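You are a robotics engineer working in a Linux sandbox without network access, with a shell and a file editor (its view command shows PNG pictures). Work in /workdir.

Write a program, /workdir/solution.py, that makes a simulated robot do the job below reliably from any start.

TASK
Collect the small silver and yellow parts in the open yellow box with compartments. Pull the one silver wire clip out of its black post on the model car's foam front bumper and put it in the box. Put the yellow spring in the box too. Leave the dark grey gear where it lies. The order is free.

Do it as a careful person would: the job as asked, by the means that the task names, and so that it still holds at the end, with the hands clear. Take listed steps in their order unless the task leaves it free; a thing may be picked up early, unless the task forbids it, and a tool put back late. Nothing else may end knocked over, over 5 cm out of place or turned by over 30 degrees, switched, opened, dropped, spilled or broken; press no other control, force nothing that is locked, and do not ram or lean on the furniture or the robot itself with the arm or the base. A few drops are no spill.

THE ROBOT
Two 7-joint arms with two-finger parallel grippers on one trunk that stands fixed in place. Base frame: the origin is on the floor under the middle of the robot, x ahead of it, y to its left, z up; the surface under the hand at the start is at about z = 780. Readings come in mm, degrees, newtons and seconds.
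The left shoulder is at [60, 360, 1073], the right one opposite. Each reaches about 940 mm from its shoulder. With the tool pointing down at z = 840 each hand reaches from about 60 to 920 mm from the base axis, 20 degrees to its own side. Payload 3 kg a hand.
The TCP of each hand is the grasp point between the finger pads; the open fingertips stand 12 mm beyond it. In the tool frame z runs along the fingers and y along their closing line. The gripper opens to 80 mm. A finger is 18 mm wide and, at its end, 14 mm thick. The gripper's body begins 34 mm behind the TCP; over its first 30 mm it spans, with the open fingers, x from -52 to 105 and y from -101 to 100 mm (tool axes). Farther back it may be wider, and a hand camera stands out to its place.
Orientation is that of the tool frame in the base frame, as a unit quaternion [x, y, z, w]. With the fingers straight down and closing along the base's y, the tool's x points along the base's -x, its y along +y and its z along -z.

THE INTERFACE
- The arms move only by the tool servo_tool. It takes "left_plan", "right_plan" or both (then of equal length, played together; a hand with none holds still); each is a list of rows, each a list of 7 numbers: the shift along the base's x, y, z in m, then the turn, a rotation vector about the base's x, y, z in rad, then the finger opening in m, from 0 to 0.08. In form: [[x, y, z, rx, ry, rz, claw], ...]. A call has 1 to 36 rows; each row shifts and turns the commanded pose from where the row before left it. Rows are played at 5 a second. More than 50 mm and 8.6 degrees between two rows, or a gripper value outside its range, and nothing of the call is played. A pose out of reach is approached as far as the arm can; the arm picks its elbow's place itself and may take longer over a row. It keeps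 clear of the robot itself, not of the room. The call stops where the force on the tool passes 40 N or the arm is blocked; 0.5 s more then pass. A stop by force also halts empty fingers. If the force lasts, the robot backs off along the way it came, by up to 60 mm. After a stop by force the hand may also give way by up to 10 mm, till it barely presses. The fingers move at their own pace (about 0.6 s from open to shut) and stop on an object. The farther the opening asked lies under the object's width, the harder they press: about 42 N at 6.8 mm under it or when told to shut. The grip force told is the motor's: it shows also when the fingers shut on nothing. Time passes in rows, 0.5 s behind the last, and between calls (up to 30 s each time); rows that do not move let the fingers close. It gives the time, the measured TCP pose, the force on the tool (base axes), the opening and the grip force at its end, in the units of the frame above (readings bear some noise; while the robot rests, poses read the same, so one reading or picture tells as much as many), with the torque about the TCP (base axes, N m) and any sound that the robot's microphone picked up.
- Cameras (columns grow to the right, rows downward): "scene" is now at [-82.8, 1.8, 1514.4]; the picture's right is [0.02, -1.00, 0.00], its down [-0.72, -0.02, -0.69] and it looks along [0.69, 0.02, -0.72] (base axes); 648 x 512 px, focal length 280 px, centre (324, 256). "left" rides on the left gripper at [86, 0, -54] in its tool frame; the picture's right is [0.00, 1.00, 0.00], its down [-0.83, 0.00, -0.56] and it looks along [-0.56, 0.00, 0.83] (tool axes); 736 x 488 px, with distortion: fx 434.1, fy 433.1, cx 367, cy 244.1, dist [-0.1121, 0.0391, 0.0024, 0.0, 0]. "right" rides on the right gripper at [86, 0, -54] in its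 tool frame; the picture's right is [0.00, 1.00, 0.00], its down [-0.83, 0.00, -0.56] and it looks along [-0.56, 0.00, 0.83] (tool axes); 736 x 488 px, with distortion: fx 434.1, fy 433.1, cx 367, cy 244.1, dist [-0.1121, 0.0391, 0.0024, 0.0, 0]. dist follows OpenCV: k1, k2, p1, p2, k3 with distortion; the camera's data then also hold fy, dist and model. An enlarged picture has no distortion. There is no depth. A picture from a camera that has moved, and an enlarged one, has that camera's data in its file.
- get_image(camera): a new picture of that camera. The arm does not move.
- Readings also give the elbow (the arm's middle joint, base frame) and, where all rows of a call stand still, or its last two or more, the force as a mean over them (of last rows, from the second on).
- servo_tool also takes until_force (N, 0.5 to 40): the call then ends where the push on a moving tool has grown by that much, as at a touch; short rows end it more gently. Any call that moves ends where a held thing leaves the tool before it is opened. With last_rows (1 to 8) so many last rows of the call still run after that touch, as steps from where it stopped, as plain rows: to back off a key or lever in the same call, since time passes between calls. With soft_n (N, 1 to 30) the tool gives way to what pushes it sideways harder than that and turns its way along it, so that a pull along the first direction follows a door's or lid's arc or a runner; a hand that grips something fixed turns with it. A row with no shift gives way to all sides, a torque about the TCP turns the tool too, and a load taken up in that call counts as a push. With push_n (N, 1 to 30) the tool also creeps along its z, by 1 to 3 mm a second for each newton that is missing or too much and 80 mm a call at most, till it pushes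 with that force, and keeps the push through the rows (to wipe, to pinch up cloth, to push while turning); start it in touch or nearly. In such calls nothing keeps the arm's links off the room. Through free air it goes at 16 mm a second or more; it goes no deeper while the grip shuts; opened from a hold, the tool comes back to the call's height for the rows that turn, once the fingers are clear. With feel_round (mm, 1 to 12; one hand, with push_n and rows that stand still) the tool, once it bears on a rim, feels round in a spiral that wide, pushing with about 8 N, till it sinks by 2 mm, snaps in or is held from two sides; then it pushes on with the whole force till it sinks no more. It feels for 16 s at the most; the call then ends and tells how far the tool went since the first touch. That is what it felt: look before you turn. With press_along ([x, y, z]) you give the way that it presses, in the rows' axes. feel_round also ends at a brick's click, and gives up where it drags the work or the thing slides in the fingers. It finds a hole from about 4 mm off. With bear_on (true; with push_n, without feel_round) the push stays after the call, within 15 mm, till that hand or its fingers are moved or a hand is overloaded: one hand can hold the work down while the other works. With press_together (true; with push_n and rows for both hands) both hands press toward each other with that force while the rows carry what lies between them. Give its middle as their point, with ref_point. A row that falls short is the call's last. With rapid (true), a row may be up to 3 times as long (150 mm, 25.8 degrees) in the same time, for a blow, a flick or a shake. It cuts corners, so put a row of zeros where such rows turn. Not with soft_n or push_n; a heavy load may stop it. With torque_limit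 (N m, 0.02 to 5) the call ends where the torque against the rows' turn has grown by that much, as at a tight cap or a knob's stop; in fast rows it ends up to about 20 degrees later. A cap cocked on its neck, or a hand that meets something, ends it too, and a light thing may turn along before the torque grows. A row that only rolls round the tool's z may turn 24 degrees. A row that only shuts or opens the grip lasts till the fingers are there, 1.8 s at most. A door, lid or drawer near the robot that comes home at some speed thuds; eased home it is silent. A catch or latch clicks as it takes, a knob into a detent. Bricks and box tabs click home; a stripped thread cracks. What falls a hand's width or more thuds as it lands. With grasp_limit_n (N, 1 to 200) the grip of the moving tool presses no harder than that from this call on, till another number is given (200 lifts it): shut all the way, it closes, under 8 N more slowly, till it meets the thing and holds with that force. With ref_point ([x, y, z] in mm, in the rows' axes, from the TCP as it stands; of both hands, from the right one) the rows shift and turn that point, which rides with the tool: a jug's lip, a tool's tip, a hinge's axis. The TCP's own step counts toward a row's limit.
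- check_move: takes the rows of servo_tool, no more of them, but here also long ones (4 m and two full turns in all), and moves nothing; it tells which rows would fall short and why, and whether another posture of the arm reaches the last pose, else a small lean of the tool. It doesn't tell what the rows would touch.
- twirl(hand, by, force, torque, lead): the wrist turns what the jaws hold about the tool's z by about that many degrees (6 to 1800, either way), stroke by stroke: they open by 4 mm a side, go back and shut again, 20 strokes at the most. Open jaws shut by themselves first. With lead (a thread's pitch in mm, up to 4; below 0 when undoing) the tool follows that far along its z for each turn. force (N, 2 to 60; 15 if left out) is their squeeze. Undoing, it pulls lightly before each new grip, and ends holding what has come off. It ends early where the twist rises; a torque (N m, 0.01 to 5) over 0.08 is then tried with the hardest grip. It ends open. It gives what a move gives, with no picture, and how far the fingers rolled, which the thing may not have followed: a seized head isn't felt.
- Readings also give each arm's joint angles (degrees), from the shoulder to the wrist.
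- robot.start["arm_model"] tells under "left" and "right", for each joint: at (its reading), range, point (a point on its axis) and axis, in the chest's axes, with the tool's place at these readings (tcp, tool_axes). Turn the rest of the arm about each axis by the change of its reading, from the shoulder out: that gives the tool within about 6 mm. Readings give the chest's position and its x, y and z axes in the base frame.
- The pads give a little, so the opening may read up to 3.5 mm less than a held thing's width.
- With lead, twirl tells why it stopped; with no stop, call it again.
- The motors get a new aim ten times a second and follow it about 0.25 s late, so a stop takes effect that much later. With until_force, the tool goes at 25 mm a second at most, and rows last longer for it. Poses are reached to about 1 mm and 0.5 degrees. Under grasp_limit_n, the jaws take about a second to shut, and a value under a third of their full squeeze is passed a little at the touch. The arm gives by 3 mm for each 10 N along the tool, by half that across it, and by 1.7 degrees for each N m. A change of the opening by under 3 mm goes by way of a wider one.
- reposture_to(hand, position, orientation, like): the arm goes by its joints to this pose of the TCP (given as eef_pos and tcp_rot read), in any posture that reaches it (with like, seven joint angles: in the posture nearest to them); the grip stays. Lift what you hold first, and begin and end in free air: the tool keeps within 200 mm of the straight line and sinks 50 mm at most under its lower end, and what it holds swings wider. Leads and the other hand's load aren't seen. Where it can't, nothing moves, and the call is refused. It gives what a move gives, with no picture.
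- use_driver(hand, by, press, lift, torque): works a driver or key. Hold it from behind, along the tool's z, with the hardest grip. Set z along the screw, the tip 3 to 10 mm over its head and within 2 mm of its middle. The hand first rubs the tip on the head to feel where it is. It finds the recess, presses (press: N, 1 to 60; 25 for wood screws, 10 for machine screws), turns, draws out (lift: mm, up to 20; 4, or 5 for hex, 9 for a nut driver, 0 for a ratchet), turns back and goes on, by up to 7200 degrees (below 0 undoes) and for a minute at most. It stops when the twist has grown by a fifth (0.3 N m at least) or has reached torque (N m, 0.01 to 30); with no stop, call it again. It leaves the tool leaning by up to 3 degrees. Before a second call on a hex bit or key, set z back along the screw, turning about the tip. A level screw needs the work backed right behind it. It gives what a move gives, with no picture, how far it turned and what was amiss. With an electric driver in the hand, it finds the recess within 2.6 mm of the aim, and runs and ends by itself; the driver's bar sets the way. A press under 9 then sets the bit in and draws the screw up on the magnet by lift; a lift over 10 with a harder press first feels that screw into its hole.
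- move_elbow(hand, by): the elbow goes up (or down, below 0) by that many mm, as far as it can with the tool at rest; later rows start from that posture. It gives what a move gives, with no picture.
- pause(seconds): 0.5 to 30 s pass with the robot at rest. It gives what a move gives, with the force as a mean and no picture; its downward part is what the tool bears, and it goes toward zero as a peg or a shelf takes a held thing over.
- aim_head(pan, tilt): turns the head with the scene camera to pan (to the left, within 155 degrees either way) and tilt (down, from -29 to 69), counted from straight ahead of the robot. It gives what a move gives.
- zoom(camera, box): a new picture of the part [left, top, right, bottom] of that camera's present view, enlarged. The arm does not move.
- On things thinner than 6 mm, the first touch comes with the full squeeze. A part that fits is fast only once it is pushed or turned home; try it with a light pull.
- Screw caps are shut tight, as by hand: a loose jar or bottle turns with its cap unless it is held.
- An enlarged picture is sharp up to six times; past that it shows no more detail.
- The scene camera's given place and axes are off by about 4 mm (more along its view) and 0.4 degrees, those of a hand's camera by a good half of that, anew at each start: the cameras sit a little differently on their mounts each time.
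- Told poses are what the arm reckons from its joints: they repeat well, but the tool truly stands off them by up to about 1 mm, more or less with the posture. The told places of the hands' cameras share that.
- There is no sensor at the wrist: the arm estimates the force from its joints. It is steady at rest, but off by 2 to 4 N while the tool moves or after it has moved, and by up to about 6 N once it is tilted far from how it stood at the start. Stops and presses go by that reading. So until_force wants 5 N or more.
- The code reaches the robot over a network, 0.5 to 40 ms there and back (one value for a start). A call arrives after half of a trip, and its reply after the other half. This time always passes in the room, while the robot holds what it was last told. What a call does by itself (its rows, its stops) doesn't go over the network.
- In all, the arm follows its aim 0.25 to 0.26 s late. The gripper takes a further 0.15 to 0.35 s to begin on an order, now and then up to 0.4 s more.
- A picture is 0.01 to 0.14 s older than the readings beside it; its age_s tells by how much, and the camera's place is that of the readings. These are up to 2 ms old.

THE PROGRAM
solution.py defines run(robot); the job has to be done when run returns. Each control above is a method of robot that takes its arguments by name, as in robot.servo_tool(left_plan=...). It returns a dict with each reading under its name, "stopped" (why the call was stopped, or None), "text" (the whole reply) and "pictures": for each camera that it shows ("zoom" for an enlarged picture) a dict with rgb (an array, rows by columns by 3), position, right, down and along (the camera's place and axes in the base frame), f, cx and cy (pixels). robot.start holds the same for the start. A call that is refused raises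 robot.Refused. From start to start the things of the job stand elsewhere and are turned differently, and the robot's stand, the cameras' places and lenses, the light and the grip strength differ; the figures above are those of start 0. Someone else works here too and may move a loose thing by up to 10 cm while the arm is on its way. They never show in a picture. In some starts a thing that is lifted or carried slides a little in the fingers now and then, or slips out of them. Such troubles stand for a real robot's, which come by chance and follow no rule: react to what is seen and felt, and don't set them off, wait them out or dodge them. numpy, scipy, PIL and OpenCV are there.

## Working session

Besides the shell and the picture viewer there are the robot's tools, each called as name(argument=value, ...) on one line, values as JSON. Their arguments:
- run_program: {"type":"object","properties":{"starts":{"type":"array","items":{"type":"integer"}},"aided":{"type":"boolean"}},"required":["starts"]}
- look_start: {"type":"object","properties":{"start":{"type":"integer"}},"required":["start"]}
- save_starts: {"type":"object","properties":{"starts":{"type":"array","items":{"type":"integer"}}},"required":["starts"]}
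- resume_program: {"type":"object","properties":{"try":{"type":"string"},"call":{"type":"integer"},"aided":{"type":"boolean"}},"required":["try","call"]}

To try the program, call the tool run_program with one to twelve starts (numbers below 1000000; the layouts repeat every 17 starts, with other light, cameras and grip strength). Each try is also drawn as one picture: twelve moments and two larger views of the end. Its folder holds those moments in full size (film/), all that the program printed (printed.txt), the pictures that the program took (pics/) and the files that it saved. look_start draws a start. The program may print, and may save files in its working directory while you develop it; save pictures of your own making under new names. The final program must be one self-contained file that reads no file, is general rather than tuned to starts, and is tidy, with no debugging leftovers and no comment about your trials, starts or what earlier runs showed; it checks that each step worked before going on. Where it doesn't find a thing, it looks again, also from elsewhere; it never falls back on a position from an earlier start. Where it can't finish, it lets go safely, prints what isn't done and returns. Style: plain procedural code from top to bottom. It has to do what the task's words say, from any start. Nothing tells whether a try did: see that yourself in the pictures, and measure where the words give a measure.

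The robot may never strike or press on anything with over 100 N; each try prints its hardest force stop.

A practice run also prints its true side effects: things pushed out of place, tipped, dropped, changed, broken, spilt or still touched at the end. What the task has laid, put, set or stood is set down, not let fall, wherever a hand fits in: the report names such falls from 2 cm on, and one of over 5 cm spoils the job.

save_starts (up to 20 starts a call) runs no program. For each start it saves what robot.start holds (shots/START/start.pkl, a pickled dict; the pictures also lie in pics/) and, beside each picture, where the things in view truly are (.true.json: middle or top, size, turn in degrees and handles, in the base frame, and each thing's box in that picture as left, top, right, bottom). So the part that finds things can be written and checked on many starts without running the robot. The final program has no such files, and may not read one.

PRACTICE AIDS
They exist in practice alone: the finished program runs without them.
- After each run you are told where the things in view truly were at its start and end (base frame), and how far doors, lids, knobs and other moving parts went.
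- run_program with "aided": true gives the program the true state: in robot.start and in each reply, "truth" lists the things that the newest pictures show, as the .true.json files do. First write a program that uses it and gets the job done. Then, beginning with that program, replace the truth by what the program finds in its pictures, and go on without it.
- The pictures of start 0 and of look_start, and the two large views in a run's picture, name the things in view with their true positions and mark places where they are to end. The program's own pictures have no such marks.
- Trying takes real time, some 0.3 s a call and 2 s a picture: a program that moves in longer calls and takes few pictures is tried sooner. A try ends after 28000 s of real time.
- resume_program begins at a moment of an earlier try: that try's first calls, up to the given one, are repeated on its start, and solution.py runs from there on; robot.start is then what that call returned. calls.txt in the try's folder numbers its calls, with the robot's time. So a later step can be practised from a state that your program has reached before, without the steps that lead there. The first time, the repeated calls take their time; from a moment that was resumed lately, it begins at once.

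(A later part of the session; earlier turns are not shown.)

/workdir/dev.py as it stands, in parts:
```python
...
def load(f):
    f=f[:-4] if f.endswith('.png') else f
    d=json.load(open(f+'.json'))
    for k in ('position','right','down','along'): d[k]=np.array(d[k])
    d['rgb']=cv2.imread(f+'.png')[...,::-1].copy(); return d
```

View /workdir/v/a.png

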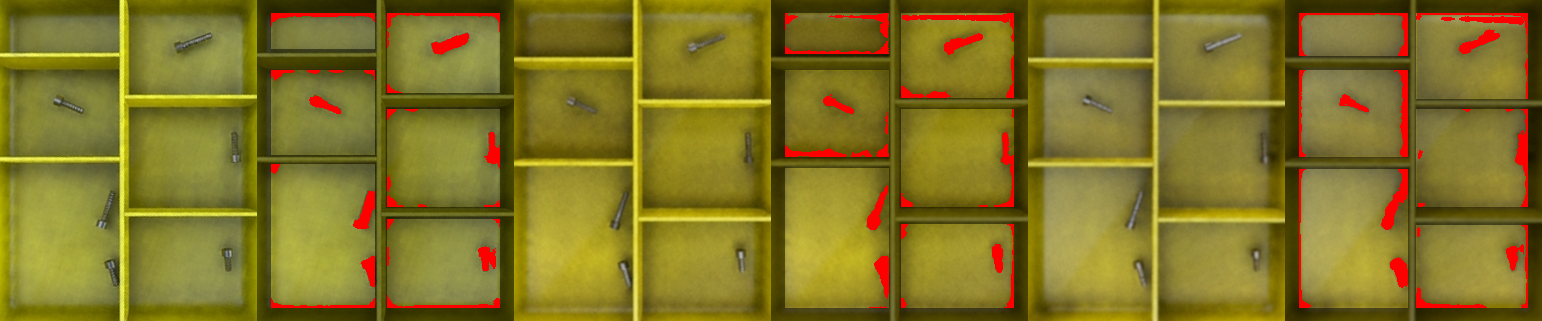

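```bash
cd /workdir && ls && cat build.sh && wc -l src/*.py shim.py && cat src/p1_head.py src/p2_motion.py
```

```text
build.sh
cal_dev.py
dev.py
exp1.py
exp2.py
exp3.py
exp4.py
exp5.py
lib0.py
m.py
mont.py
pics
runs
shim.py
shots
solution.py
src
start0
t1.py
tri.py
v
#!/bin/bash
cat src/p*.py > m.py
if [ "$1" = final ]; then cp m.py solution.py; else cat m.py shim.py > solution.py; fi
python3 -c "import m"
   37 src/p1_head.py
   91 src/p2_motion.py
  119 src/p3_camera.py
  203 src/p4_find.py
  324 src/p5_task.py
   41 shim.py
  815 total
"""Put the body clip of the model car and the yellow spring into the parts box.

Lengths are in mm and angles in degrees, in the base frame unless a comment says otherwise.
"""
import cv2
import numpy as np
from scipy import ndimage, optimize
from scipy.spatial.transform import Rotation

BENCH = 780.0
UP = np.array([0.0, 0.0, 1.0])
SIDE = {"left": 1, "right": -1}
SHOULDER = {"left": np.array([60.0, 360.0, 1073.0]), "right": np.array([60.0, -360.0, 1073.0])}
FINGERTIP = 12.0                        # beyond the TCP

# The car, in its own axes: x across it away from the robot, y to its front.
WHEEL_HEIGHT = BENCH + 100.0            # hub of a car that is on its stand
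WHEELBASE = 330.0
LOOP_FROM_HUB = np.array([76.5, 83.0, 32.5])
# One side of the clip's loop, from its tip to its neck, counted from the loop's middle.
HALF_LOOP = np.array([[-5.6, 0.0, -1.8], [-4.2, 1.9, -1.35], [-2.2, 3.45, -0.7], [0.0, 4.3, 0.0],
                      [2.2, 3.95, 0.7], [4.0, 2.9, 1.3], [6.0, 1.5, 1.9]])

# The box, in its own axes: x along its length.
BOX_HALF = np.array([80.0, 63.7])
BOX_FLOOR, BOX_RIM = BENCH + 3.0, BENCH + 31.0
DIVIDERS = np.array([[[-80, -1], [80, -1]], [[-47, -64], [-47, -1]], [[0, -64], [0, -1]],
                     [[-27.5, -1], [-27.5, 64]], [[25, -1], [25, 64]]])

SPRING_RADIUS, SPRING_LENGTH = 11.0, 45.0

CLIP_PITCH = 12.0                       # the fingertips lean in under the pad on the post
CLIP_GRIP = np.array([-5.0, 0.0, 6.5])  # the loop's middle, in tool axes
CLIP_SQUEEZE, SPRING_SQUEEZE = 10, 15   # N; a hard squeeze would roll the loop over
CARRY_HEIGHT = BENCH + 100.0

state = {}


# ---------------------------------------------------------------- moving

def turned(yaw):
    return Rotation.from_euler("z", yaw, degrees=True)


def tool(yaw, pitch=0.0):
    """Fingers down, their tips leaning ahead by pitch, and the whole turned by yaw."""
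    return turned(yaw) * Rotation.from_euler("y", 180.0 - pitch, degrees=True)


def tool_pose(hand):
    now = state["now"]
    return np.array(now[hand + "_eef_pos"], float), Rotation.from_quat(now[hand + "_tcp_rot"])


def tool_angles(hand):
    """The present yaw, counted on from the last one asked for, and the pitch."""
    rotation = tool_pose(hand)[1]
    across = rotation.apply([0, 1, 0])
    yaw = np.degrees(np.arctan2(-across[0], across[1]))
    yaw += 360 * np.round((state["yaw"][hand] - yaw) / 360)
    fingers = (turned(-yaw) * rotation).apply([0, 0, 1])
    return yaw, np.degrees(np.arctan2(fingers[0], -fingers[2]))


def bearing(hand, point):
    """The direction from the shoulder to a point: the yaw at which the wrist is least twisted."""
    way = np.asarray(point[:2]) - SHOULDER[hand][:2]
    return np.degrees(np.arctan2(way[1], way[0]))


def plan_rows(hand, goals, step, eased):
    """Rows that lead the tool through goals, each a (position, yaw, pitch)."""
    position, rotation = tool_pose(hand)
    before = np.r_[position, tool_angles(hand)]
    rows = []
    for goal in goals:
        after = np.r_[goal[0], goal[1], goal[2]]
        change = after - before
        count = max(np.linalg.norm(change[:3]) / step, np.linalg.norm(change[3:]) / 7.5)
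        shares = np.linspace(0, 1, int(count * (1.5 if eased else 1)) + 2)[1:]
        for share in shares * shares * (3 - 2 * shares) if eased else shares:
            at = before + share * change
            aim = tool(at[3], at[4])
            turn = (aim * rotation.inv()).as_rotvec()
            rows.append([*((at[:3] - position) / 1000), *turn, state["opening"][hand] / 1000])
            position, rotation = at[:3], aim
        before = after
    return [[float(value) for value in row] for row in rows]


def in_reach(hand, *goals):
    rows = plan_rows(hand, goals, 80.0, False)[:36]
    try:
        return "fall short" not in state["robot"].check_move(**{hand + "_plan": rows})["text"]
    except state["robot"].Refused:
        return False


def move(hand, position, yaw, pitch=0.0, step=45.0, **options):
    """Go straight to a pose, by at most step a row. Tells whether the tool got there."""
    rows = plan_rows(hand, [(position, yaw, pitch)], step, "until_force" not in options)
    for first in range(0, len(rows), 36):
        state["now"] = state["robot"].servo_tool(**{hand + "_plan": rows[first:first + 36]}, **options)
        state["yaw"][hand] += np.degrees(sum(row[5] for row in rows[first:first + 36]))
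        if state["now"]["stopped"]:
            print(f"The {hand} hand was stopped: {state['now']['stopped']}")
            break
    state["yaw"][hand] = tool_angles(hand)[0]
    return not state["now"]["stopped"] and np.linalg.norm(tool_pose(hand)[0] - position) < 4


def shift(hand, by, step=45.0, **options):
    return move(hand, tool_pose(hand)[0] + by, *tool_angles(hand), step, **options)


def set_fingers(hand, opening, **options):
    state["opening"][hand] = opening
    rows = [[0, 0, 0, 0, 0, 0, opening / 1000]] * 5
    state["now"] = state["robot"].servo_tool(**{hand + "_plan": rows}, **options)


def park(hand):
    """Lift the hand clear of the work and take it out to its own side."""
    position = tool_pose(hand)[0]
    if position[2] < BENCH + 220:
        shift(hand, UP * (BENCH + 220 - position[2]))
    move(hand, np.array([380.0, 560.0 * SIDE[hand], BENCH + 300]), 0.0)
```

```bash
cd /workdir && cat src/p3_camera.py src/p4_find.py
```

```text
# ---------------------------------------------------------------- cameras

def project(camera, points):
    offset = np.asarray(points, float) - camera["position"]
    depth = np.maximum(offset @ camera["along"], 1.0)
    x, y = offset @ camera["right"] / depth, offset @ camera["down"] / depth
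    if "dist" in camera:
        k1, k2, p1, p2, k3 = camera["dist"]
        r = x * x + y * y
        gain = 1 + r * (k1 + r * (k2 + r * k3))
        x, y = (x * gain + 2 * p1 * x * y + p2 * (r + 2 * x * x),
                y * gain + 2 * p2 * x * y + p1 * (r + 2 * y * y))
    return np.stack([camera["cx"] + camera["f"] * x, camera["cy"] + camera.get("fy", camera["f"]) * y], -1)


def on_level(picture, pixels, height):
    """Where the rays of an enlarged picture's pixels meet a level plane."""
    pixels = np.asarray(pixels, float)
    rays = (picture["along"] + (pixels[..., :1] - picture["cx"]) / picture["f"] * picture["right"]
            + (pixels[..., 1:] - picture["cy"]) / picture["f"] * picture["down"])
    return picture["position"] + rays * (height - picture["position"][2]) / np.minimum(rays[..., 2:], -0.01)


def pixels_per_mm(picture, point):
    return picture["f"] / max((np.asarray(point) - picture["position"]) @ picture["along"], 1.0)


def sample(image, pixels, outside=0.0):
    return ndimage.map_coordinates(image, [pixels[..., 1], pixels[..., 0]], order=1, cval=outside)


def log_brightness(picture, blur):
    return np.log(cv2.GaussianBlur(picture["rgb"].astype(np.float32).mean(2), (0, 0), blur) + 10)


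def grid_search(score, start, stages):
    """Maximise a score of many candidates at once, over ever finer grids of (reach, step)."""
    best = np.asarray(start, float)
    for reach, step in stages:
        axes = [np.arange(-r, r + step / 2, step) for r in np.broadcast_to(reach, best.shape)]
        candidates = best + np.stack(np.meshgrid(*axes, indexing="ij"), -1).reshape(-1, len(best))
        scores = np.concatenate([score(part) for part in np.array_split(candidates, len(candidates) // 8000 + 1)])
        best = candidates[scores.argmax()]
    return best, scores.max()


def moved_camera(camera, rotation, offset):
    axes = {name: rotation.apply(camera[name]) for name in ("right", "down", "along")}
    return {**camera, **axes, "position": rotation.apply(camera["position"]) + offset}


def calibrate(hand, picture):
    """Find how a hand's camera truly sits, from the edges between the black pads and the white fingers."""
    position, rotation = tool_pose(hand)
    mount = moved_camera(picture, rotation.inv(), -rotation.inv().apply(position))
    half = state["now"][hand + "_width"] / 2
    edges = []                          # a point on an edge and a step to its white side, in tool axes
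    for side in (-1, 1):
        edges += [((8.8, side * (half + 9.55), z), (0, side * 0.3, 0)) for z in np.linspace(-5.1, 8, 14)]
        edges += [((8.8, side * (half + y), -5.7), (0, 0, -0.3)) for y in np.linspace(8.65, 9.25, 4)]
        edges += [((x, side * (half + 8.35), -5.7), (0, side * 0.3, 0)) for x in np.linspace(7.8, -6, 14)]
    points, steps = np.array(edges).transpose(1, 0, 2)
    light = log_brightness(picture, 0.7)

    def contrast(errors):
        at = points - errors[:, None]
        return (sample(light, project(mount, at + steps), 4) - sample(light, project(mount, at - steps), 4)).mean(1)

    error, score = grid_search(contrast, np.zeros(3), [((8, 6, 9), 0.5), (1.0, 0.1)])
    state["mount"][hand] = mount
    state["mount_error"][hand] = error if score > 0.3 else np.zeros(3)
    return score > 0.3


def corners(centre, half):
    signs = np.array([[x, y, z] for x in (-1, 1) for y in (-1, 1) for z in (-1, 1)])
    return np.asarray(centre) + signs * np.asarray(half)


def look(name, points):
    """An enlarged picture that takes in the points, as far as the camera sees them."""
    if name == "scene":
        camera, error = state["scene"], np.zeros(3)
    else:
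        state["now"] = state["robot"].pause(seconds=0.5)
        position, rotation = tool_pose(name)
        error = rotation.apply(state["mount_error"][name])
        camera = moved_camera(state["mount"][name], rotation, position + error)
    whole = np.array(camera["rgb"].shape[1::-1])
    pixels = np.clip(project(camera, points), 0, whole)
    size = whole * np.clip((np.ptp(pixels, axis=0) / whole).max(), 1 / 6, 1)
    corner = np.clip((pixels.min(0) + pixels.max(0) - size) / 2, 0, whole - size)
    box = [int(value) for value in (*corner, *(corner + size))]
    picture = state["robot"].zoom(camera=name, box=box)["pictures"]["zoom"]
    return {**picture, "position": picture["position"] + error}


def view_position(hand, target, yaw, pitch, distance, slant):
    """Where the TCP stands for its camera to see a target from a distance, slant degrees off plumb."""
    ray = tool(yaw, slant).apply([0, 0, 1])
    return np.asarray(target) - distance * ray - tool(yaw, pitch).apply(state["mount"][hand]["position"])


def aim_head(pan, tilt):
    state["now"] = state["robot"].aim_head(pan=pan, tilt=tilt)
    state["scene"] = state["robot"].get_image(camera="scene")["pictures"]["scene"]


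def get_ready(robot):
    state.update(robot=robot, now=robot.start, mount={}, mount_error={}, yaw={}, opening={})
    for hand in SIDE:
        state["yaw"][hand], state["opening"][hand] = 0.0, 80.0
        calibrated = calibrate(hand, robot.start["pictures"][hand])
        park(hand)
        if not calibrated:
            calibrate(hand, robot.get_image(camera=hand)["pictures"][hand])
    aim_head(0, 48)


# ---------------------------------------------------------------- finding the car and its clip

def wheel_contrast(picture, light, hubs, yaw, white, black):
    """How evenly the rings of a white wheel stand out from the rings of its black tyre."""
    angles = np.radians(np.arange(0, 360, 20))
    spokes = turned(yaw).apply(np.c_[0 * angles, np.cos(angles), np.sin(angles)])
    hubs = np.c_[hubs, np.full(len(hubs), WHEEL_HEIGHT)][:, None]
    rings = [sample(light, project(picture, hubs + radius * spokes), 4) for radius in (*white, *black)]
    contrast = np.mean(rings[:len(white)], 0) - np.max(rings[len(white):], 0)
    return contrast.mean(1) - 0.5 * contrast.std(1)


def fit_wheel(picture, guess, yaw, reach):
    """The hub of a wheel that is within reach of a guess, or None."""
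    scale = pixels_per_mm(picture, [*guess[:2], WHEEL_HEIGHT])
    soft, sharp = log_brightness(picture, 2 * scale), log_brightness(picture, max(0.6 * scale, 0.5))
    hub, score = grid_search(lambda hubs: wheel_contrast(picture, soft, hubs, yaw, (24, 33, 41), (50, 54)),
                             guess[:2], [(reach, 2)])
    hub, _ = grid_search(lambda hubs: wheel_contrast(picture, sharp, hubs, yaw, (42.5,), (46.5,)), hub, [(5, 0.25)])
    return np.r_[hub, WHEEL_HEIGHT] if score > 0.4 else None


def find_car(picture):
    """The front hub and the yaw of the car, from the two wheels on its near side, or None."""
    light = log_brightness(picture, 1.0)
    places = np.stack(np.meshgrid(np.arange(450, 1000, 4.0), np.arange(-700, 700, 4.0), indexing="ij"), -1)
    scores = np.max([[wheel_contrast(picture, light, row, yaw, (24, 33, 41), (50, 54)) for row in places]
                     for yaw in (-25, 0, 25)], 0)
    peaks = (scores == ndimage.maximum_filter(scores, 15)) & (scores > 0.3)
    wheels = list(zip(places[peaks], scores[peaks]))
    pairs = [(front_score + rear_score, *front, *rear) for front, front_score in wheels for rear, rear_score in wheels
             if front[1] - rear[1] > WHEELBASE / 2 and abs(np.linalg.norm(front - rear) - WHEELBASE) < 20]
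    if not pairs:
        return None
    front, rear = np.reshape(max(pairs)[1:], (2, 2))
    yaw = np.degrees(np.arctan2(rear[0] - front[0], front[1] - rear[1]))
    front, rear = fit_wheel(picture, front, yaw, 8), fit_wheel(picture, rear, yaw, 8)
    if front is None or rear is None:
        return None
    return {"hub": front, "yaw": np.degrees(np.arctan2(rear[0] - front[0], front[1] - rear[1]))}


def along_line(points, count):
    """Points spread evenly along a broken line."""
    length = np.r_[0, np.cumsum(np.linalg.norm(np.diff(points, axis=0), axis=1))]
    return np.stack([np.interp(np.linspace(0, length[-1], count), length, axis) for axis in points.T], -1)


def wire_contrast(picture, wire, near):
    """A function that tells how much brighter than its two sides the wire is, for many places of it."""
    scale = pixels_per_mm(picture, near)
    light = log_brightness(picture, 0.2 * scale)
    tangent = np.gradient(project(picture, near + wire), axis=0)
    across = tangent[:, ::-1] * [scale, -scale] / np.linalg.norm(tangent, axis=1, keepdims=True)

    def contrast(places):
        pixels = project(picture, places[:, None] + wire)
        left, right, *middle = [sample(light, pixels + across * by, 4) for by in (-1.15, 1.15, -0.3, 0.3)]
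        middle = np.mean(middle, 0)
        return (np.tanh(2 * (middle - left)) + np.tanh(2 * (middle - right))).mean(1) / 2

    return contrast


def fit_loop(pictures, guess, yaw, reach):
    """The middle of the clip's loop, where its shape matches in all the pictures, or None."""
    wire = turned(yaw).apply(along_line(np.vstack([HALF_LOOP[:0:-1] * [1, -1, 1], HALF_LOOP]), 30))
    views = [wire_contrast(picture, wire, guess) for picture in pictures]
    loop, score = grid_search(lambda places: np.mean([view(places) for view in views], 0),
                              guess, [(reach, 0.6), (1.2, 0.15)])
    return loop if score > 0.3 else None


# ---------------------------------------------------------------- finding the box and the spring

def yellowness(picture):
    red, green, blue = cv2.GaussianBlur(picture["rgb"].astype(np.float32), (0, 0), 0.8).transpose(2, 0, 1)
    return (np.minimum(red, green) - blue) / (np.maximum(red, green) + 20)


def disc(radius):
    return cv2.getStructuringElement(cv2.MORPH_ELLIPSE, (2 * max(int(round(radius)), 1) + 1,) * 2)


def patches(mask):
    """The pixels of each connected patch of a mask, the largest first."""
    labels, _ = ndimage.label(mask, np.ones((3, 3)))
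    found = ndimage.value_indices(labels, ignore_value=0).values()
    return sorted((np.c_[columns, rows] for rows, columns in found), key=len, reverse=True)


def hull_mask(picture, pixels):
    mask = np.zeros(picture["rgb"].shape[:2], np.uint8)
    hull = cv2.convexHull(np.clip(pixels, -5000, 5000).astype(np.float32))
    return cv2.fillConvexPoly(mask, np.round(hull * 8).astype(np.int32), 1, shift=3)


def fit_outline(picture, mask, shape, guesses):
    """Move shape(pose) till its outline lies on the mask's. Gives the pose and the share that matches."""
    scale = pixels_per_mm(picture, shape(guesses[0]).mean(0))
    distance = ndimage.distance_transform_edt(mask == 0) - ndimage.distance_transform_edt(mask)
    distance[[0, 1, -2, -1]] = distance[:, [0, 1, -2, -1]] = np.nan
    tolerance = scale + 1.0

    def misses(pose):
        hull = cv2.convexHull(project(picture, shape(pose)).astype(np.float32))[:, 0]
        miss = sample(distance, along_line(np.vstack([hull, hull[:1]]), 120), np.nan) / tolerance
        miss = miss[np.isfinite(miss)]
        return miss if len(miss) > 40 else np.array([50.0])

    fits = []
    for guess in guesses:
        simplex = np.vstack([guess, guess + 4 * np.eye(len(guess))])
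        fits.append(optimize.minimize(lambda pose: np.log1p((2 * misses(pose)) ** 2).mean(), guess,
                                      method="Nelder-Mead", options={"initial_simplex": simplex, "xatol": 0.05}))
    pose = min(fits, key=lambda fit: fit.fun).x
    return pose, np.mean(np.abs(misses(pose)) < 1)


def in_base(box, points, height):
    """Points given in the box's axes, in the base frame."""
    points = np.asarray(points, float)
    cos, sin = np.cos(np.radians(box[2])), np.sin(np.radians(box[2]))
    flat = box[:2] + points @ np.array([[cos, sin], [-sin, cos]])
    return np.concatenate([flat, np.full_like(flat[..., :1], height)], -1)


def in_box_axes(box, points):
    cos, sin = np.cos(np.radians(box[2])), np.sin(np.radians(box[2]))
    return (np.asarray(points)[..., :2] - box[:2]) @ np.array([[cos, -sin], [sin, cos]])


def box_shape(box):
    angles = np.radians(np.arange(7.5, 360, 15))
    ring = np.c_[np.cos(angles), np.sin(angles)]
    rim, foot = (np.sign(ring) * (BOX_HALF - inset - 8) + 8 * ring for inset in (0, 3.5))
    return np.vstack([in_base(box, rim, BOX_RIM - 0.5), in_base(box, foot, BENCH)])


def divider_edges(picture, box):
    """How sharply the tops of the short dividers show where a box so placed has them."""
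    light = log_brightness(picture, 0.3 * pixels_per_mm(picture, [*box[:2], BOX_RIM]))
    tops = np.array([along_line(ends, 20)[3:-3] for ends in DIVIDERS[1:]])
    band = tops[..., None, :] + np.outer(np.linspace(-2.2, 2.2, 9), [1, 0])
    return np.ptp(sample(light, project(picture, in_base(box, band, BOX_RIM - 1))), axis=-1).mean()


def find_box(picture, guess=None):
    """The box's x, y and yaw, or None. With a guess, a part of the box in view is enough."""
    scale = pixels_per_mm(picture, on_level(picture, np.array(picture["rgb"].shape[1::-1]) / 2, BENCH))
    mask = cv2.morphologyEx((yellowness(picture) > 0.3).astype(np.uint8), cv2.MORPH_OPEN, disc(2.5 * scale))
    for pixels in patches(mask)[:3]:
        solid = np.zeros_like(mask)
        solid[pixels[:, 1], pixels[:, 0]] = 1
        solid = ndimage.binary_fill_holes(cv2.morphologyEx(solid, cv2.MORPH_CLOSE, disc(4 * scale)))
        flat = on_level(picture, pixels[::7], (BENCH + BOX_RIM) / 2)[:, :2]
        middle, sides, angle = cv2.minAreaRect(flat.astype(np.float32))
        if not 80 < max(sides) < 280:
            continue
        guesses = [np.r_[middle, angle + turn] for turn in (0, 90)] if guess is None else [guess]
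        box, match = fit_outline(picture, solid, box_shape, guesses)
        if match > 0.6:
            ways = [box, box + [0, 0, 180]] if guess is None else [box]
            return max(ways, key=lambda way: divider_edges(picture, way))
    return None


def spring_shape(pose, ground):
    """Points round the two ends of a spring that stands at (x, y) or lies at (x, y, yaw)."""
    angles = np.radians(np.arange(0, 360, 15))
    ends = np.array([[SPRING_RADIUS * np.cos(angle), SPRING_RADIUS * np.sin(angle), end * (SPRING_LENGTH / 2 - 0.5)]
                     for angle in angles for end in (-1, 1)])
    if len(pose) == 2:
        return ends + [*pose, ground + SPRING_LENGTH / 2]
    return turned(pose[2]).apply(ends[:, ::-1]) + [*pose[:2], ground + SPRING_RADIUS]


def fit_springs(picture, mask, ground):
    """Each patch of a mask that has a spring's outline, as (match, pose), the best first."""
    scale = pixels_per_mm(picture, on_level(picture, np.array(picture["rgb"].shape[1::-1]) / 2, ground))
    found = []
    for pixels in patches(cv2.morphologyEx(mask.astype(np.uint8), cv2.MORPH_CLOSE, disc(2 * scale)))[:12]:
        solid = hull_mask(picture, pixels)
        middle = on_level(picture, np.argwhere(solid).mean(0)[::-1], ground + 17)
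        if not 250 < solid.sum() / pixels_per_mm(picture, middle) ** 2 < 2000:
            continue
        fits = [fit_outline(picture, solid, lambda pose: spring_shape(pose, ground), guesses)
                for guesses in ([middle[:2]], [np.r_[middle[:2], yaw] for yaw in (0, 60, 120)])]
        pose, match = max(fits, key=lambda fit: fit[1] + 0.05 * (len(fit[0]) == 2))
        found.append((match, pose))
    return sorted(found, key=lambda fit: -fit[0])


def springs_on_bench(picture, box):
    """What looks like the spring outside the box, as (match, pose), the best first."""
    yellow = yellowness(picture)
    scale = pixels_per_mm(picture, on_level(picture, np.array(yellow.shape[::-1]) / 2, BENCH))
    mask = yellow > np.interp(scale, (0.6, 2.0), (0.08, 0.22))
    if box is not None:
        mask &= cv2.dilate(hull_mask(picture, project(picture, box_shape(box))), disc(2 * scale + 1)) == 0
    return fit_springs(picture, mask, BENCH)
```

```bash
cd /workdir && cat src/p5_task.py shim.py dev.py mont.py
```

```text
# ---------------------------------------------------------------- keeping clear

def off_rectangle(points, low, high):
    return np.linalg.norm(np.maximum(np.maximum(low - points, points - high), 0), axis=-1)


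def off_car(points):
    car = state["car"]
    if car is None:
        return np.inf
    local = turned(-car["yaw"]).apply(np.atleast_2d(points) - car["hub"])[:, :2]
    return off_rectangle(local, np.array([-5, -420]), np.array([305, 150])).min()


def patch_of(x_from, x_to, half_width):
    """Points that cover a rectangle in the tool's x and y."""
    xs = np.linspace(x_from, x_to, int((x_to - x_from) / 3) + 2)
    ys = np.linspace(-half_width, half_width, int(half_width / 1.5) + 2)
    return np.array([[x, y, 0.0] for x in xs for y in ys])


def hand_fits(hand, position, yaw):
    """Whether a low, upright hand so placed clears the car and leaves the wrist room to turn."""
    body = np.vstack([patch_of(-52, 30, 101), patch_of(30, 105, 15)])
    twist = SIDE[hand] * (yaw - bearing(hand, position))
    return -150 < twist < 95 and off_car(position + tool(yaw).apply(body)) > 12


def travel(hand, position, yaw, pitch=0.0):
    """Up, across and down to a pose: low over the open bench, high near the car."""
    start = tool_pose(hand)[0]
    lowest = CARRY_HEIGHT if off_car(np.linspace(start, position, 20)) > 125 else BENCH + 220
    if start[2] < lowest - 3 and not shift(hand, UP * (lowest - start[2])):
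        return False
    if position[2] < lowest - 3 and not move(hand, np.r_[position[:2], lowest], yaw, pitch):
        return False
    return move(hand, position, yaw, pitch)


def gap(hand):
    return state["now"][hand + "_width"]


def push(hand):
    return np.array(state["now"][hand + "_wrist_force"], float)


# ---------------------------------------------------------------- the box

def bench_picture(middle=0.0):
    return look("scene", corners([530, middle, BENCH + 40], [290, 480, 40]))


def search_scene(finder):
    """Ask a finder in the head camera's view of the bench, then in its views to either side."""
    for pan, middle in ((0, 0), (25, 400), (-25, -400)):
        if abs(state["now"]["head pan, tilt"][0] - pan) > 3:
            aim_head(pan, 48)
        found = finder(bench_picture(middle))
        if found is not None:
            return found
    return None


FLOOR_GRID = np.stack(np.meshgrid(np.arange(-80, 80.1, 0.5), np.arange(-64, 64.1, 0.5), indexing="ij"), -1)


def wall_room(points):
    """How far points in the box's axes are from its walls and dividers."""
    room = (BOX_HALF - 5.5 - np.abs(points)).min(-1)
    for low, high in DIVIDERS:
        room = np.minimum(room, off_rectangle(points, low, high) - 1)
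    return room


def floor_in_view(picture, box):
    """Which points of the box's floor no wall hides."""
    eye = in_box_axes(box, picture["position"])
    pixels = project(picture, in_base(box, FLOOR_GRID, BOX_FLOOR))
    seen = sample(np.ones(picture["rgb"].shape[:2]), pixels) > 0.99
    for rise in np.arange(0, BOX_RIM - BOX_FLOOR + 0.1, 1.0):
        points = FLOOR_GRID + (eye - FLOOR_GRID) * rise / (picture["position"][2] - BOX_FLOOR)
        seen &= wall_room(points) > 0.8
    return seen


def things_on_floor(picture, box):
    """Where the floor of the box shows anything but its own yellow."""
    pixels = project(picture, in_base(box, FLOOR_GRID, BOX_FLOOR + 2))
    seen = floor_in_view(picture, box)
    odd = np.zeros_like(seen)
    for image, step in ((yellowness(picture), 0.13), (log_brightness(picture, 0.8), 0.22)):
        floor = sample(image, pixels).astype(np.float32)
        floor[~seen] = ndimage.maximum_filter(np.where(seen, floor, -9), 17)[~seen]
        odd |= cv2.morphologyEx(floor, cv2.MORPH_BLACKHAT, disc(9)) > step
    things = np.zeros_like(seen)
    for patch in patches(odd & seen):
        things[patch[:, 1], patch[:, 0]] = len(patch) >= 16
    return things


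def look_into_box(hand):
    """Look down into the box. Gives its pose and the picture, or None."""
    for attempt in range(5):
        box = state["box"]
        if box is None or attempt > 0:
            if box is not None:
                park(hand)
            box = search_scene(find_box)
            if box is None:
                continue
        target = np.r_[box[:2], BOX_FLOOR]
        yaw = bearing(hand, target)
        for pitch, slant in ((-28, 2), (-15, 8), (0, 22)):
            position = view_position(hand, target, yaw, pitch, 290 + 20 * attempt, slant)
            if in_reach(hand, (position, yaw, pitch)):
                break
        travel(hand, position, yaw, pitch)
        picture = look(hand, corners(target + 15 * UP, [105, 105, 15]))
        state["box"] = find_box(picture)
        if state["box"] is not None and np.linalg.norm(state["box"][:2] - box[:2]) < 40:
            state["filled"] = things_on_floor(picture, state["box"])
            return picture
    return None


def plan_spot(hand, load):
    """The lowest release that fits in the box, as (position in the box's axes, yaw, height of the TCP)."""
    box = state["box"]
    walls = wall_room(FLOOR_GRID)
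    taken = np.minimum(walls, 0.5 * ndimage.distance_transform_edt(~state["filled"]))
    spots = FLOOR_GRID[::3, ::3][taken[::3, ::3] > 8]
    half = load["release"] / 2 + 14

    def room(field, points, turn):
        cells = (spots[:, None] + tool(turn).apply(points)[:, :2] - FLOOR_GRID[0, 0]) / 0.5
        return ndimage.map_coordinates(field, [cells[..., 0], cells[..., 1]], order=1, cval=-9).min(1)

    for fall, margin in ((0, 3), (5, 2.5), (12, 2), (24, 1)):
        tips = load["tips"] + fall
        depth = BOX_RIM - BOX_FLOOR - tips
        options = []
        for turn in (0, 90, 180, 270):
            clear = room(taken if fall < 24 else walls, load["outline"], turn)
            if depth > -2:
                clear = np.minimum(clear, room(walls, patch_of(-10, 10, half + 0.75 * max(depth - 18, 0)), turn))
            if tips < 7:
                clear = np.minimum(clear, room(taken, patch_of(-9, 9, half), turn))
            for best in np.argsort(-clear)[:1]:
                position = in_base(box, spots[best], BOX_FLOOR + tips + FINGERTIP)
                easy = bearing(hand, position) - 30 * SIDE[hand]
                yaw = easy + (box[2] + turn - easy + 180) % 360 - 180
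                if clear[best] >= margin and hand_fits(hand, position, yaw):
                    options.append((min(clear[best], 8) - abs(yaw - easy) / 60, position, yaw))
        for _, position, yaw in sorted(options, key=lambda option: -option[0]):
            if in_reach(hand, (np.r_[position[:2], CARRY_HEIGHT], yaw, 0), (position, yaw, 0)):
                return position, yaw
    return None


def put_in_box(hand, load):
    """Carry what the hand holds to a free place in the box and set it down. Gives the place, or None."""
    for attempt in range(4):
        if attempt > 0 and look_into_box(hand) is None:
            return None
        plan = plan_spot(hand, load)
        if plan is None:
            continue
        position, yaw = plan
        travel(hand, np.r_[position[:2], CARRY_HEIGHT], yaw)
        if gap(hand) < load["least"]:
            return None
        box = state["box"]
        seen = find_box(look(hand, corners([*box[:2], BOX_RIM], [110, 110, 15])), box)
        if seen is None or np.abs(seen - box).max() > 6:
            continue
        state["box"] = seen
        position = in_base(seen, in_box_axes(box, position), position[2])
        move(hand, position + 32 * UP, yaw, step=20)
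        move(hand, position - load["feel"] * UP, yaw, step=4, until_force=6)
        if gap(hand) < load["least"]:
            return None
        if tool_pose(hand)[0][2] < position[2] + 12:
            set_fingers(hand, load["release"])
            shift(hand, UP * (CARRY_HEIGHT - tool_pose(hand)[0][2]), 15)
            return position
        shift(hand, UP * (CARRY_HEIGHT - tool_pose(hand)[0][2]), 15)
    return None


# ---------------------------------------------------------------- the clip

def locate_clip(hand):
    """Find the clip on its post from several sides. Gives the middle of its loop, or None."""
    car = state["car"]
    yaw, axes = car["yaw"], turned(car["yaw"])
    travel(hand, view_position(hand, car["hub"] + axes.apply([0, 30, 0]), yaw, CLIP_PITCH, 280, 50), yaw, CLIP_PITCH)
    hub = fit_wheel(look(hand, corners(car["hub"], [30, 90, 80])), car["hub"], yaw, 40)
    if hub is None:
        return None
    car["hub"] = hub
    guess = hub + axes.apply(LOOP_FROM_HUB - [6, 0, 0])
    grasp = guess - tool(yaw, CLIP_PITCH).apply(CLIP_GRIP)
    set_fingers(hand, 24)
    pictures = []
    for offset in ([-15, -60, 75], [-15, 60, 75], [-6, 0, 36]):
        if move(hand, grasp + axes.apply(offset), yaw, CLIP_PITCH):
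            pictures.append(look(hand, corners(guess, [18, 12, 10])))
    return fit_loop(pictures, guess, yaw, (13, 7, 5)) if len(pictures) > 1 else None


def pull_clip(hand, loop):
    """Pinch the loop lightly from both sides and draw the clip out along its leg."""
    yaw = state["car"]["yaw"]
    axes, grip = turned(yaw), tool(yaw, CLIP_PITCH)
    grasp = loop - grip.apply(CLIP_GRIP)
    back = grip.apply([0, 0, -32])
    move(hand, grasp + back, yaw, CLIP_PITCH)
    holding = move(hand, grasp, yaw, CLIP_PITCH, 5, until_force=8)
    if holding:
        set_fingers(hand, 0, grasp_limit_n=CLIP_SQUEEZE)
        at_rest = push(hand)
    for _ in range(4):
        holding = holding and 6.5 < gap(hand) < 11 and np.linalg.norm(push(hand) - at_rest) < 6
        if holding:
            shift(hand, axes.apply([-8.5, 0, 0]), 3)
    if holding and gap(hand) > 0.4 and np.linalg.norm(push(hand) - at_rest) < 6:
        shift(hand, axes.apply([-15, 12, 15]), 10)
        shift(hand, axes.apply([-165, 0, 0]), 35)
        return True
    set_fingers(hand, 20)
    shift(hand, 2 * back, 10)
    return False


def collect_clip():
    hand = "left"
    state["car"] = search_scene(find_car)
    if state["car"] is None or look_into_box(hand) is None:
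        return False
    loop = locate_clip(hand)
    if loop is None or not pull_clip(hand, loop):
        return False
    load = {"outline": patch_of(-31, 0, 6), "tips": 2, "feel": 0, "release": 15, "least": 0.4}
    spot = put_in_box(hand, load)
    look_into_box(hand)
    return spot is not None


# ---------------------------------------------------------------- the spring

def find_spring_in_scene(picture):
    box = find_box(picture)
    for _, pose in springs_on_bench(picture, box)[:5]:
        close = springs_on_bench(look("scene", corners([*pose[:2], BENCH + 20], 40)), box)
        for match, seen in close:
            if match > 0.7 and np.linalg.norm(seen[:2] - pose[:2]) < 25:
                return seen
    return None


def spring_grasp(hand, pose):
    """Where and how to take the spring: the fingers across it, clear of the box and the car."""
    standing = len(pose) == 2
    position = np.r_[pose[:2], BENCH + FINGERTIP + (31 if standing else 3)]
    easy = bearing(hand, position)
    turns = np.arange(-90, 91, 15) if standing else (pose[2] - easy + 90) % 180 - 90 + np.array([0, -180, 180])
    for yaw in easy + np.array(sorted(turns, key=abs)):
        fingers = in_box_axes(state["box"], position + tool(yaw).apply(patch_of(-9, 9, 34)))
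        if hand_fits(hand, position, yaw) and off_rectangle(fingers, -BOX_HALF, BOX_HALF).min() > 3:
            return position, yaw
    return None


def pick_spring(hand, pose):
    """Come down on the spring, looking again at each stage, and lift it. Gives its pose, or None."""
    set_fingers(hand, 40)
    for height in (150, 75, 75, 75):
        grasp = spring_grasp(hand, pose)
        if grasp is None:
            return None
        position, yaw = grasp
        travel(hand, np.r_[position[:2], BENCH + height], yaw)
        seen = springs_on_bench(look(hand, corners([*pose[:2], BENCH + 20], [height * 0.6] * 2 + [25])), state["box"])
        if not seen or seen[0][0] < 0.7:
            return None
        before, pose = pose, seen[0][1]
        if height < 100 and len(pose) == len(before) and np.abs(pose[:2] - before[:2]).max() < 4:
            break
    else:
        return None
    position = np.r_[pose[:2], position[2]]
    if move(hand, position, yaw, step=5, until_force=6):
        set_fingers(hand, 0, grasp_limit_n=SPRING_SQUEEZE)
    if not 15 < gap(hand) < 27:
        set_fingers(hand, 40)
        pose = None
    shift(hand, UP * (CARRY_HEIGHT - tool_pose(hand)[0][2]), 20)
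    return pose


def collect_spring():
    park("left")
    pose = search_scene(find_spring_in_scene)
    if pose is None:
        return False
    hand = min(SIDE, key=lambda name: max(np.linalg.norm(SHOULDER[name][:2] - at[:2]) for at in (pose, state["box"])))
    pose = pick_spring(hand, pose)
    if pose is None:
        return False
    load = {"outline": patch_of(-11, 11, 11), "tips": 31, "feel": 3, "release": 34, "least": 15}
    spot = put_in_box(hand, load)
    look_into_box(hand)
    park(hand)
    return spot is not None


def run(robot):
    get_ready(robot)
    state.update(car=None, box=None)
    print("clip", collect_clip())
    print("spring", collect_spring())


# ---- practice-only logging
import pickle as _pk, time as _time
np.set_printoptions(precision=1, suppress=True, linewidth=200)
_LOG = open('log.txt', 'w'); _N = [0]; _T = {}
def _p(*a): print(*a, file=_LOG, flush=True)
class _Spy:
    def __init__(s, r): s.r = r; s.start = r.start; s.Refused = r.Refused; s.note(r.start)
    def note(s, out):
        for t in out.get('truth', []) or []:
            if t['name'] in ('body clip', 'shock spring', 'parts tray', 'model race car', 'front left body pad', 'pinion gear'):
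                v = (t['centre'], t.get('yaw'), t.get('tilt'), t.get('foot_top_z'))
                _T[t['name']] = v
    def __getattr__(s, n):
        def f(**k):
            old = dict(_T)
            out = getattr(s.r, n)(**k); _N[0] += 1; s.note(out)
            if n == 'servo_tool':
                h = 'left' if 'left_plan' in k else 'right'
                _p(f"#{_N[0]} t{out['clock']} {h[0]} n{len(k[h+'_plan'])}", out[h+'_eef_pos'], 'F', out[h+'_wrist_force'], 'w', out[h+'_width'], out[h+'_grasp_force'], 'q7', out[h+'_joint angles'][6], out['stopped'] or '', [l for l in out['text'].split('\n') if 'sound' in l or 'heard' in l or 'short' in l] or '', {a: b for a, b in _T.items() if old.get(a) != b} or '')
            if n == 'check_move' and 'short' in out['text']: _p('  check', out['text'])
            return out
        return f
def _wrap(name, show=True):
    fn = globals()[name]
    def w(*a, **k):
        t = _time.time(); r = fn(*a, **k)
        _p(' ', name, '->', 'pic' if isinstance(r, dict) and 'rgb' in r else r, f'{_time.time()-t:.1f}s'); return r
    globals()[name] = w
for _n in ('find_car', 'fit_wheel', 'fit_loop', 'find_box', 'springs_on_bench', 'plan_spot', 'put_in_box', 'pull_clip', 'pick_spring', 'look_into_box') + tuple(globals().get('_MORE', ())):
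    if _n in globals(): _wrap(_n)
_look = look
def look(name, points):
    p = _look(name, points); _p('  look', name, _N[0])
    q = dict(p); q['rgb'] = cv2.imencode('.jpg', p['rgb'][..., ::-1], [1, 97])[1]; q['box'] = state.get('box'); q['T'] = dict(_T); q['name'] = name
    q['tool'] = None if name == 'scene' else (tool_pose(name)[0], tool_pose(name)[1].as_quat(), gap(name))
    _pk.dump(q, open(f'look{_N[0]:03d}.pkl', 'wb')); return p
_run = run
def run(robot):
    _run(_Spy(robot)); _p('END', _T)
import pickle,cv2,numpy as np,glob,json
def data(): return {int(f.split('start')[1].split('/')[0]):pickle.load(open(f,'rb')) for f in sorted(glob.glob('runs/*/data.pkl'))}
def sheet(ims,cols,out,w=490,labels=None):
    h=int(w*488/736); L=[]
    for i,im in enumerate(ims):
        if im.ndim==2: im=np.dstack([im]*3)
        k=min(w/im.shape[1],h/im.shape[0]); im=cv2.resize(np.ascontiguousarray(im),(int(im.shape[1]*k),int(im.shape[0]*k)),interpolation=cv2.INTER_AREA)
        c=np.zeros((h+1,w+1,3),np.uint8); c[:im.shape[0],:im.shape[1]]=im
        if labels: cv2.putText(c,str(labels[i]),(3,14),0,0.5,(255,0,255),1)
        L.append(c)
    while len(L)%cols: L.append(L[0]*0)
    cv2.imwrite(out,np.vstack([np.hstack(L[i:i+cols]) for i in range(0,len(L),cols)])[...,::-1])
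def load(f):
    f=f[:-4] if f.endswith('.png') else f
    d=json.load(open(f+'.json'))
    for k in ('position','right','down','along'): d[k]=np.array(d[k])
    d['rgb']=cv2.imread(f+'.png')[...,::-1].copy(); return d
import sys,cv2,numpy as np,os
out=sys.argv[1]; cols=int(sys.argv[2]); sc=float(sys.argv[3]); fs=sys.argv[4:]
ims=[]
for f in fs:
    im=cv2.imread(f); 
    h,w=im.shape[:2]; k=min(736*sc/w,488*sc/h)
    im=cv2.resize(im,(int(w*k),int(h*k)),interpolation=cv2.INTER_AREA if k<1 else cv2.INTER_CUBIC)
    c=np.zeros((int(488*sc)+1,int(736*sc)+1,3),np.uint8); c[:im.shape[0],:im.shape[1]]=im
    lab='/'.join(f.split('/')[-3::2]) if f.count('/')>=2 else f
    cv2.putText(c,lab,(3,14),0,0.45,(0,255,255),1); ims.append(c)
while len(ims)%cols: ims.append(ims[0]*0)
cv2.imwrite(out,np.vstack([np.hstack(ims[i:i+cols]) for i in range(0,len(ims),cols)]))
```

```bash
cd /workdir && ./build.sh && ls runs && python3 -c "
import json
print(json.dumps(json.load(open('shots/0/pics/000_scene.true.json')) if __import__('os').path.exists('shots/0/pics/000_scene.true.json') else __import__('os').listdir('shots/0'))[:3000])"
```

```text
002_start0
003_start1
004_start1
005_start1
006_start0
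007_start1
007_start4
007_start9
{"time_s": 0.0, "things": [{"name": "front left body pad", "centre": [740.0, 187.0, 922.0], "moves": "turns", "axis": [1.0, 0.0, 0.0], "pivot": [740.0, 187.0, 917.0], "now": -0.0, "shut_open": [-12.0, 12.0]}, {"name": "body clip", "centre": [736.0, 187.0, 912.0], "size": [11.0, 7.0, 31.0], "yaw": -90.0, "tilt": 90, "foot_top_z": [909.0, 916.0]}, {"name": "parts tray", "centre": [382.0, 7.0, 795.0], "size": [160.0, 128.0, 31.0], "yaw": -89.0, "tilt": 0, "foot_top_z": [780.0, 811.0], "box": [295, 291, 351, 332]}, {"name": "shock spring", "centre": [470.0, -110.0, 802.0], "size": [24.0, 20.0, 45.0], "yaw": -90.0, "tilt": 0, "foot_top_z": [780.0, 825.0], "box": [356, 281, 364, 294]}, {"name": "rear left body pad", "centre": [700.0, -284.0, 955.0], "moves": "turns", "axis": [1.0, 0.0, 0.0], "pivot": [700.0, -284.0, 950.0], "now": -0.0, "shut_open": [-12.0, 12.0]}, {"name": "rear left wheel nut", "centre": [650.0, -226.0, 880.0], "size": [20.0, 17.0, 6.0], "yaw": -90.0, "tilt": 90, "foot_top_z": [871.0, 889.0]}, {"name": "rear left wheel hub", "centre": [662.0, -226.0, 880.0], "moves": "turns", "axis": [1.0, 0.0, 0.0], "pivot": [650.0, -226.0, 880.0], "now": 0.0, "shut_open": [0.0, 360.0]}, {"name": "rear left wheel", "centre": [672.0, -226.0, 880.0], "size": [102.0, 99.0, 44.0], "yaw": -90.0, "tilt": 90, "foot_top_z": [830.0, 930.0], "box": [379, 223, 407, 243]}, {"name": "rear left tyre warmer", "centre": [671.0, -226.0, 879.0], "size": [118.0, 120.0, 49.0], "yaw": -90.0, "tilt": 90, "foot_top_z": [818.0, 939.0], "box": [374, 212, 410, 246]}, {"name": "black battery plug", "centre": [738.0, -54.0, 888.0], "size": [10.0, 14.0, 17.0], "yaw": -90.0, "tilt": 0, "foot_top_z": [879.0, 896.0]}, {"name": "black battery lead", "centre": [786.0, -31.0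, 923.0], "corners": [[822.0, 18.0, 916.0], [822.0, 20.0, 910.0], [738.0, -54.0, 902.0], [738.0, -54.0, 902.0]], "top_z": 932.0, "box": [323, 192, 344, 213]}, {"name": "left battery strap", "centre": [753.0, -115.0, 881.0], "handles": [[753.0, -70.0, 884.0]], "moves": "turns", "axis": [1.0, 0.0, 0.0], "pivot": [753.0, -199.0, 880.0], "now": -0.0, "shut_open": [0.0, 100.0], "box": [345, 211, 382, 216]}, {"name": "motor fan rotor", "centre": [729.0, 0.0, 876.0], "moves": "turns", "axis": [1.0, 0.0, 0.0], "pivot": [729.0, 0.0, 876.0], "now": 0.0, "shut_open": [0.0, 360.0], "box": [323, 215, 333, 222]}, {"name": "dusting brush", "centre": [680.0, 390.0, 791.0], "size": [220.0, 51.0, 17.0], "yaw": -4.0, "tilt": 0, "foot_top_z": [783.0, 800.0], "handles": [[616.0, 394.0, 791.0]], "box": [210, 222, 239, 264]}, {"name": "battery pack", "centre": [753.0, -120.0, 867.0], "size": [146.0, 47.0, 23.0], "yaw": -90.0, "tilt": 0, "foot_top_z": [856.0, 879.0], "box": [340, 210, 380, 223]}, {"name": "front left wheel nut", "centre": [650.0, 104.0, 880.0], "size": [20.0, 17.0, 6.0], "yaw": -90.0, "tilt": 90, "foot_top_z": [871.0, 888.0]}]}
```

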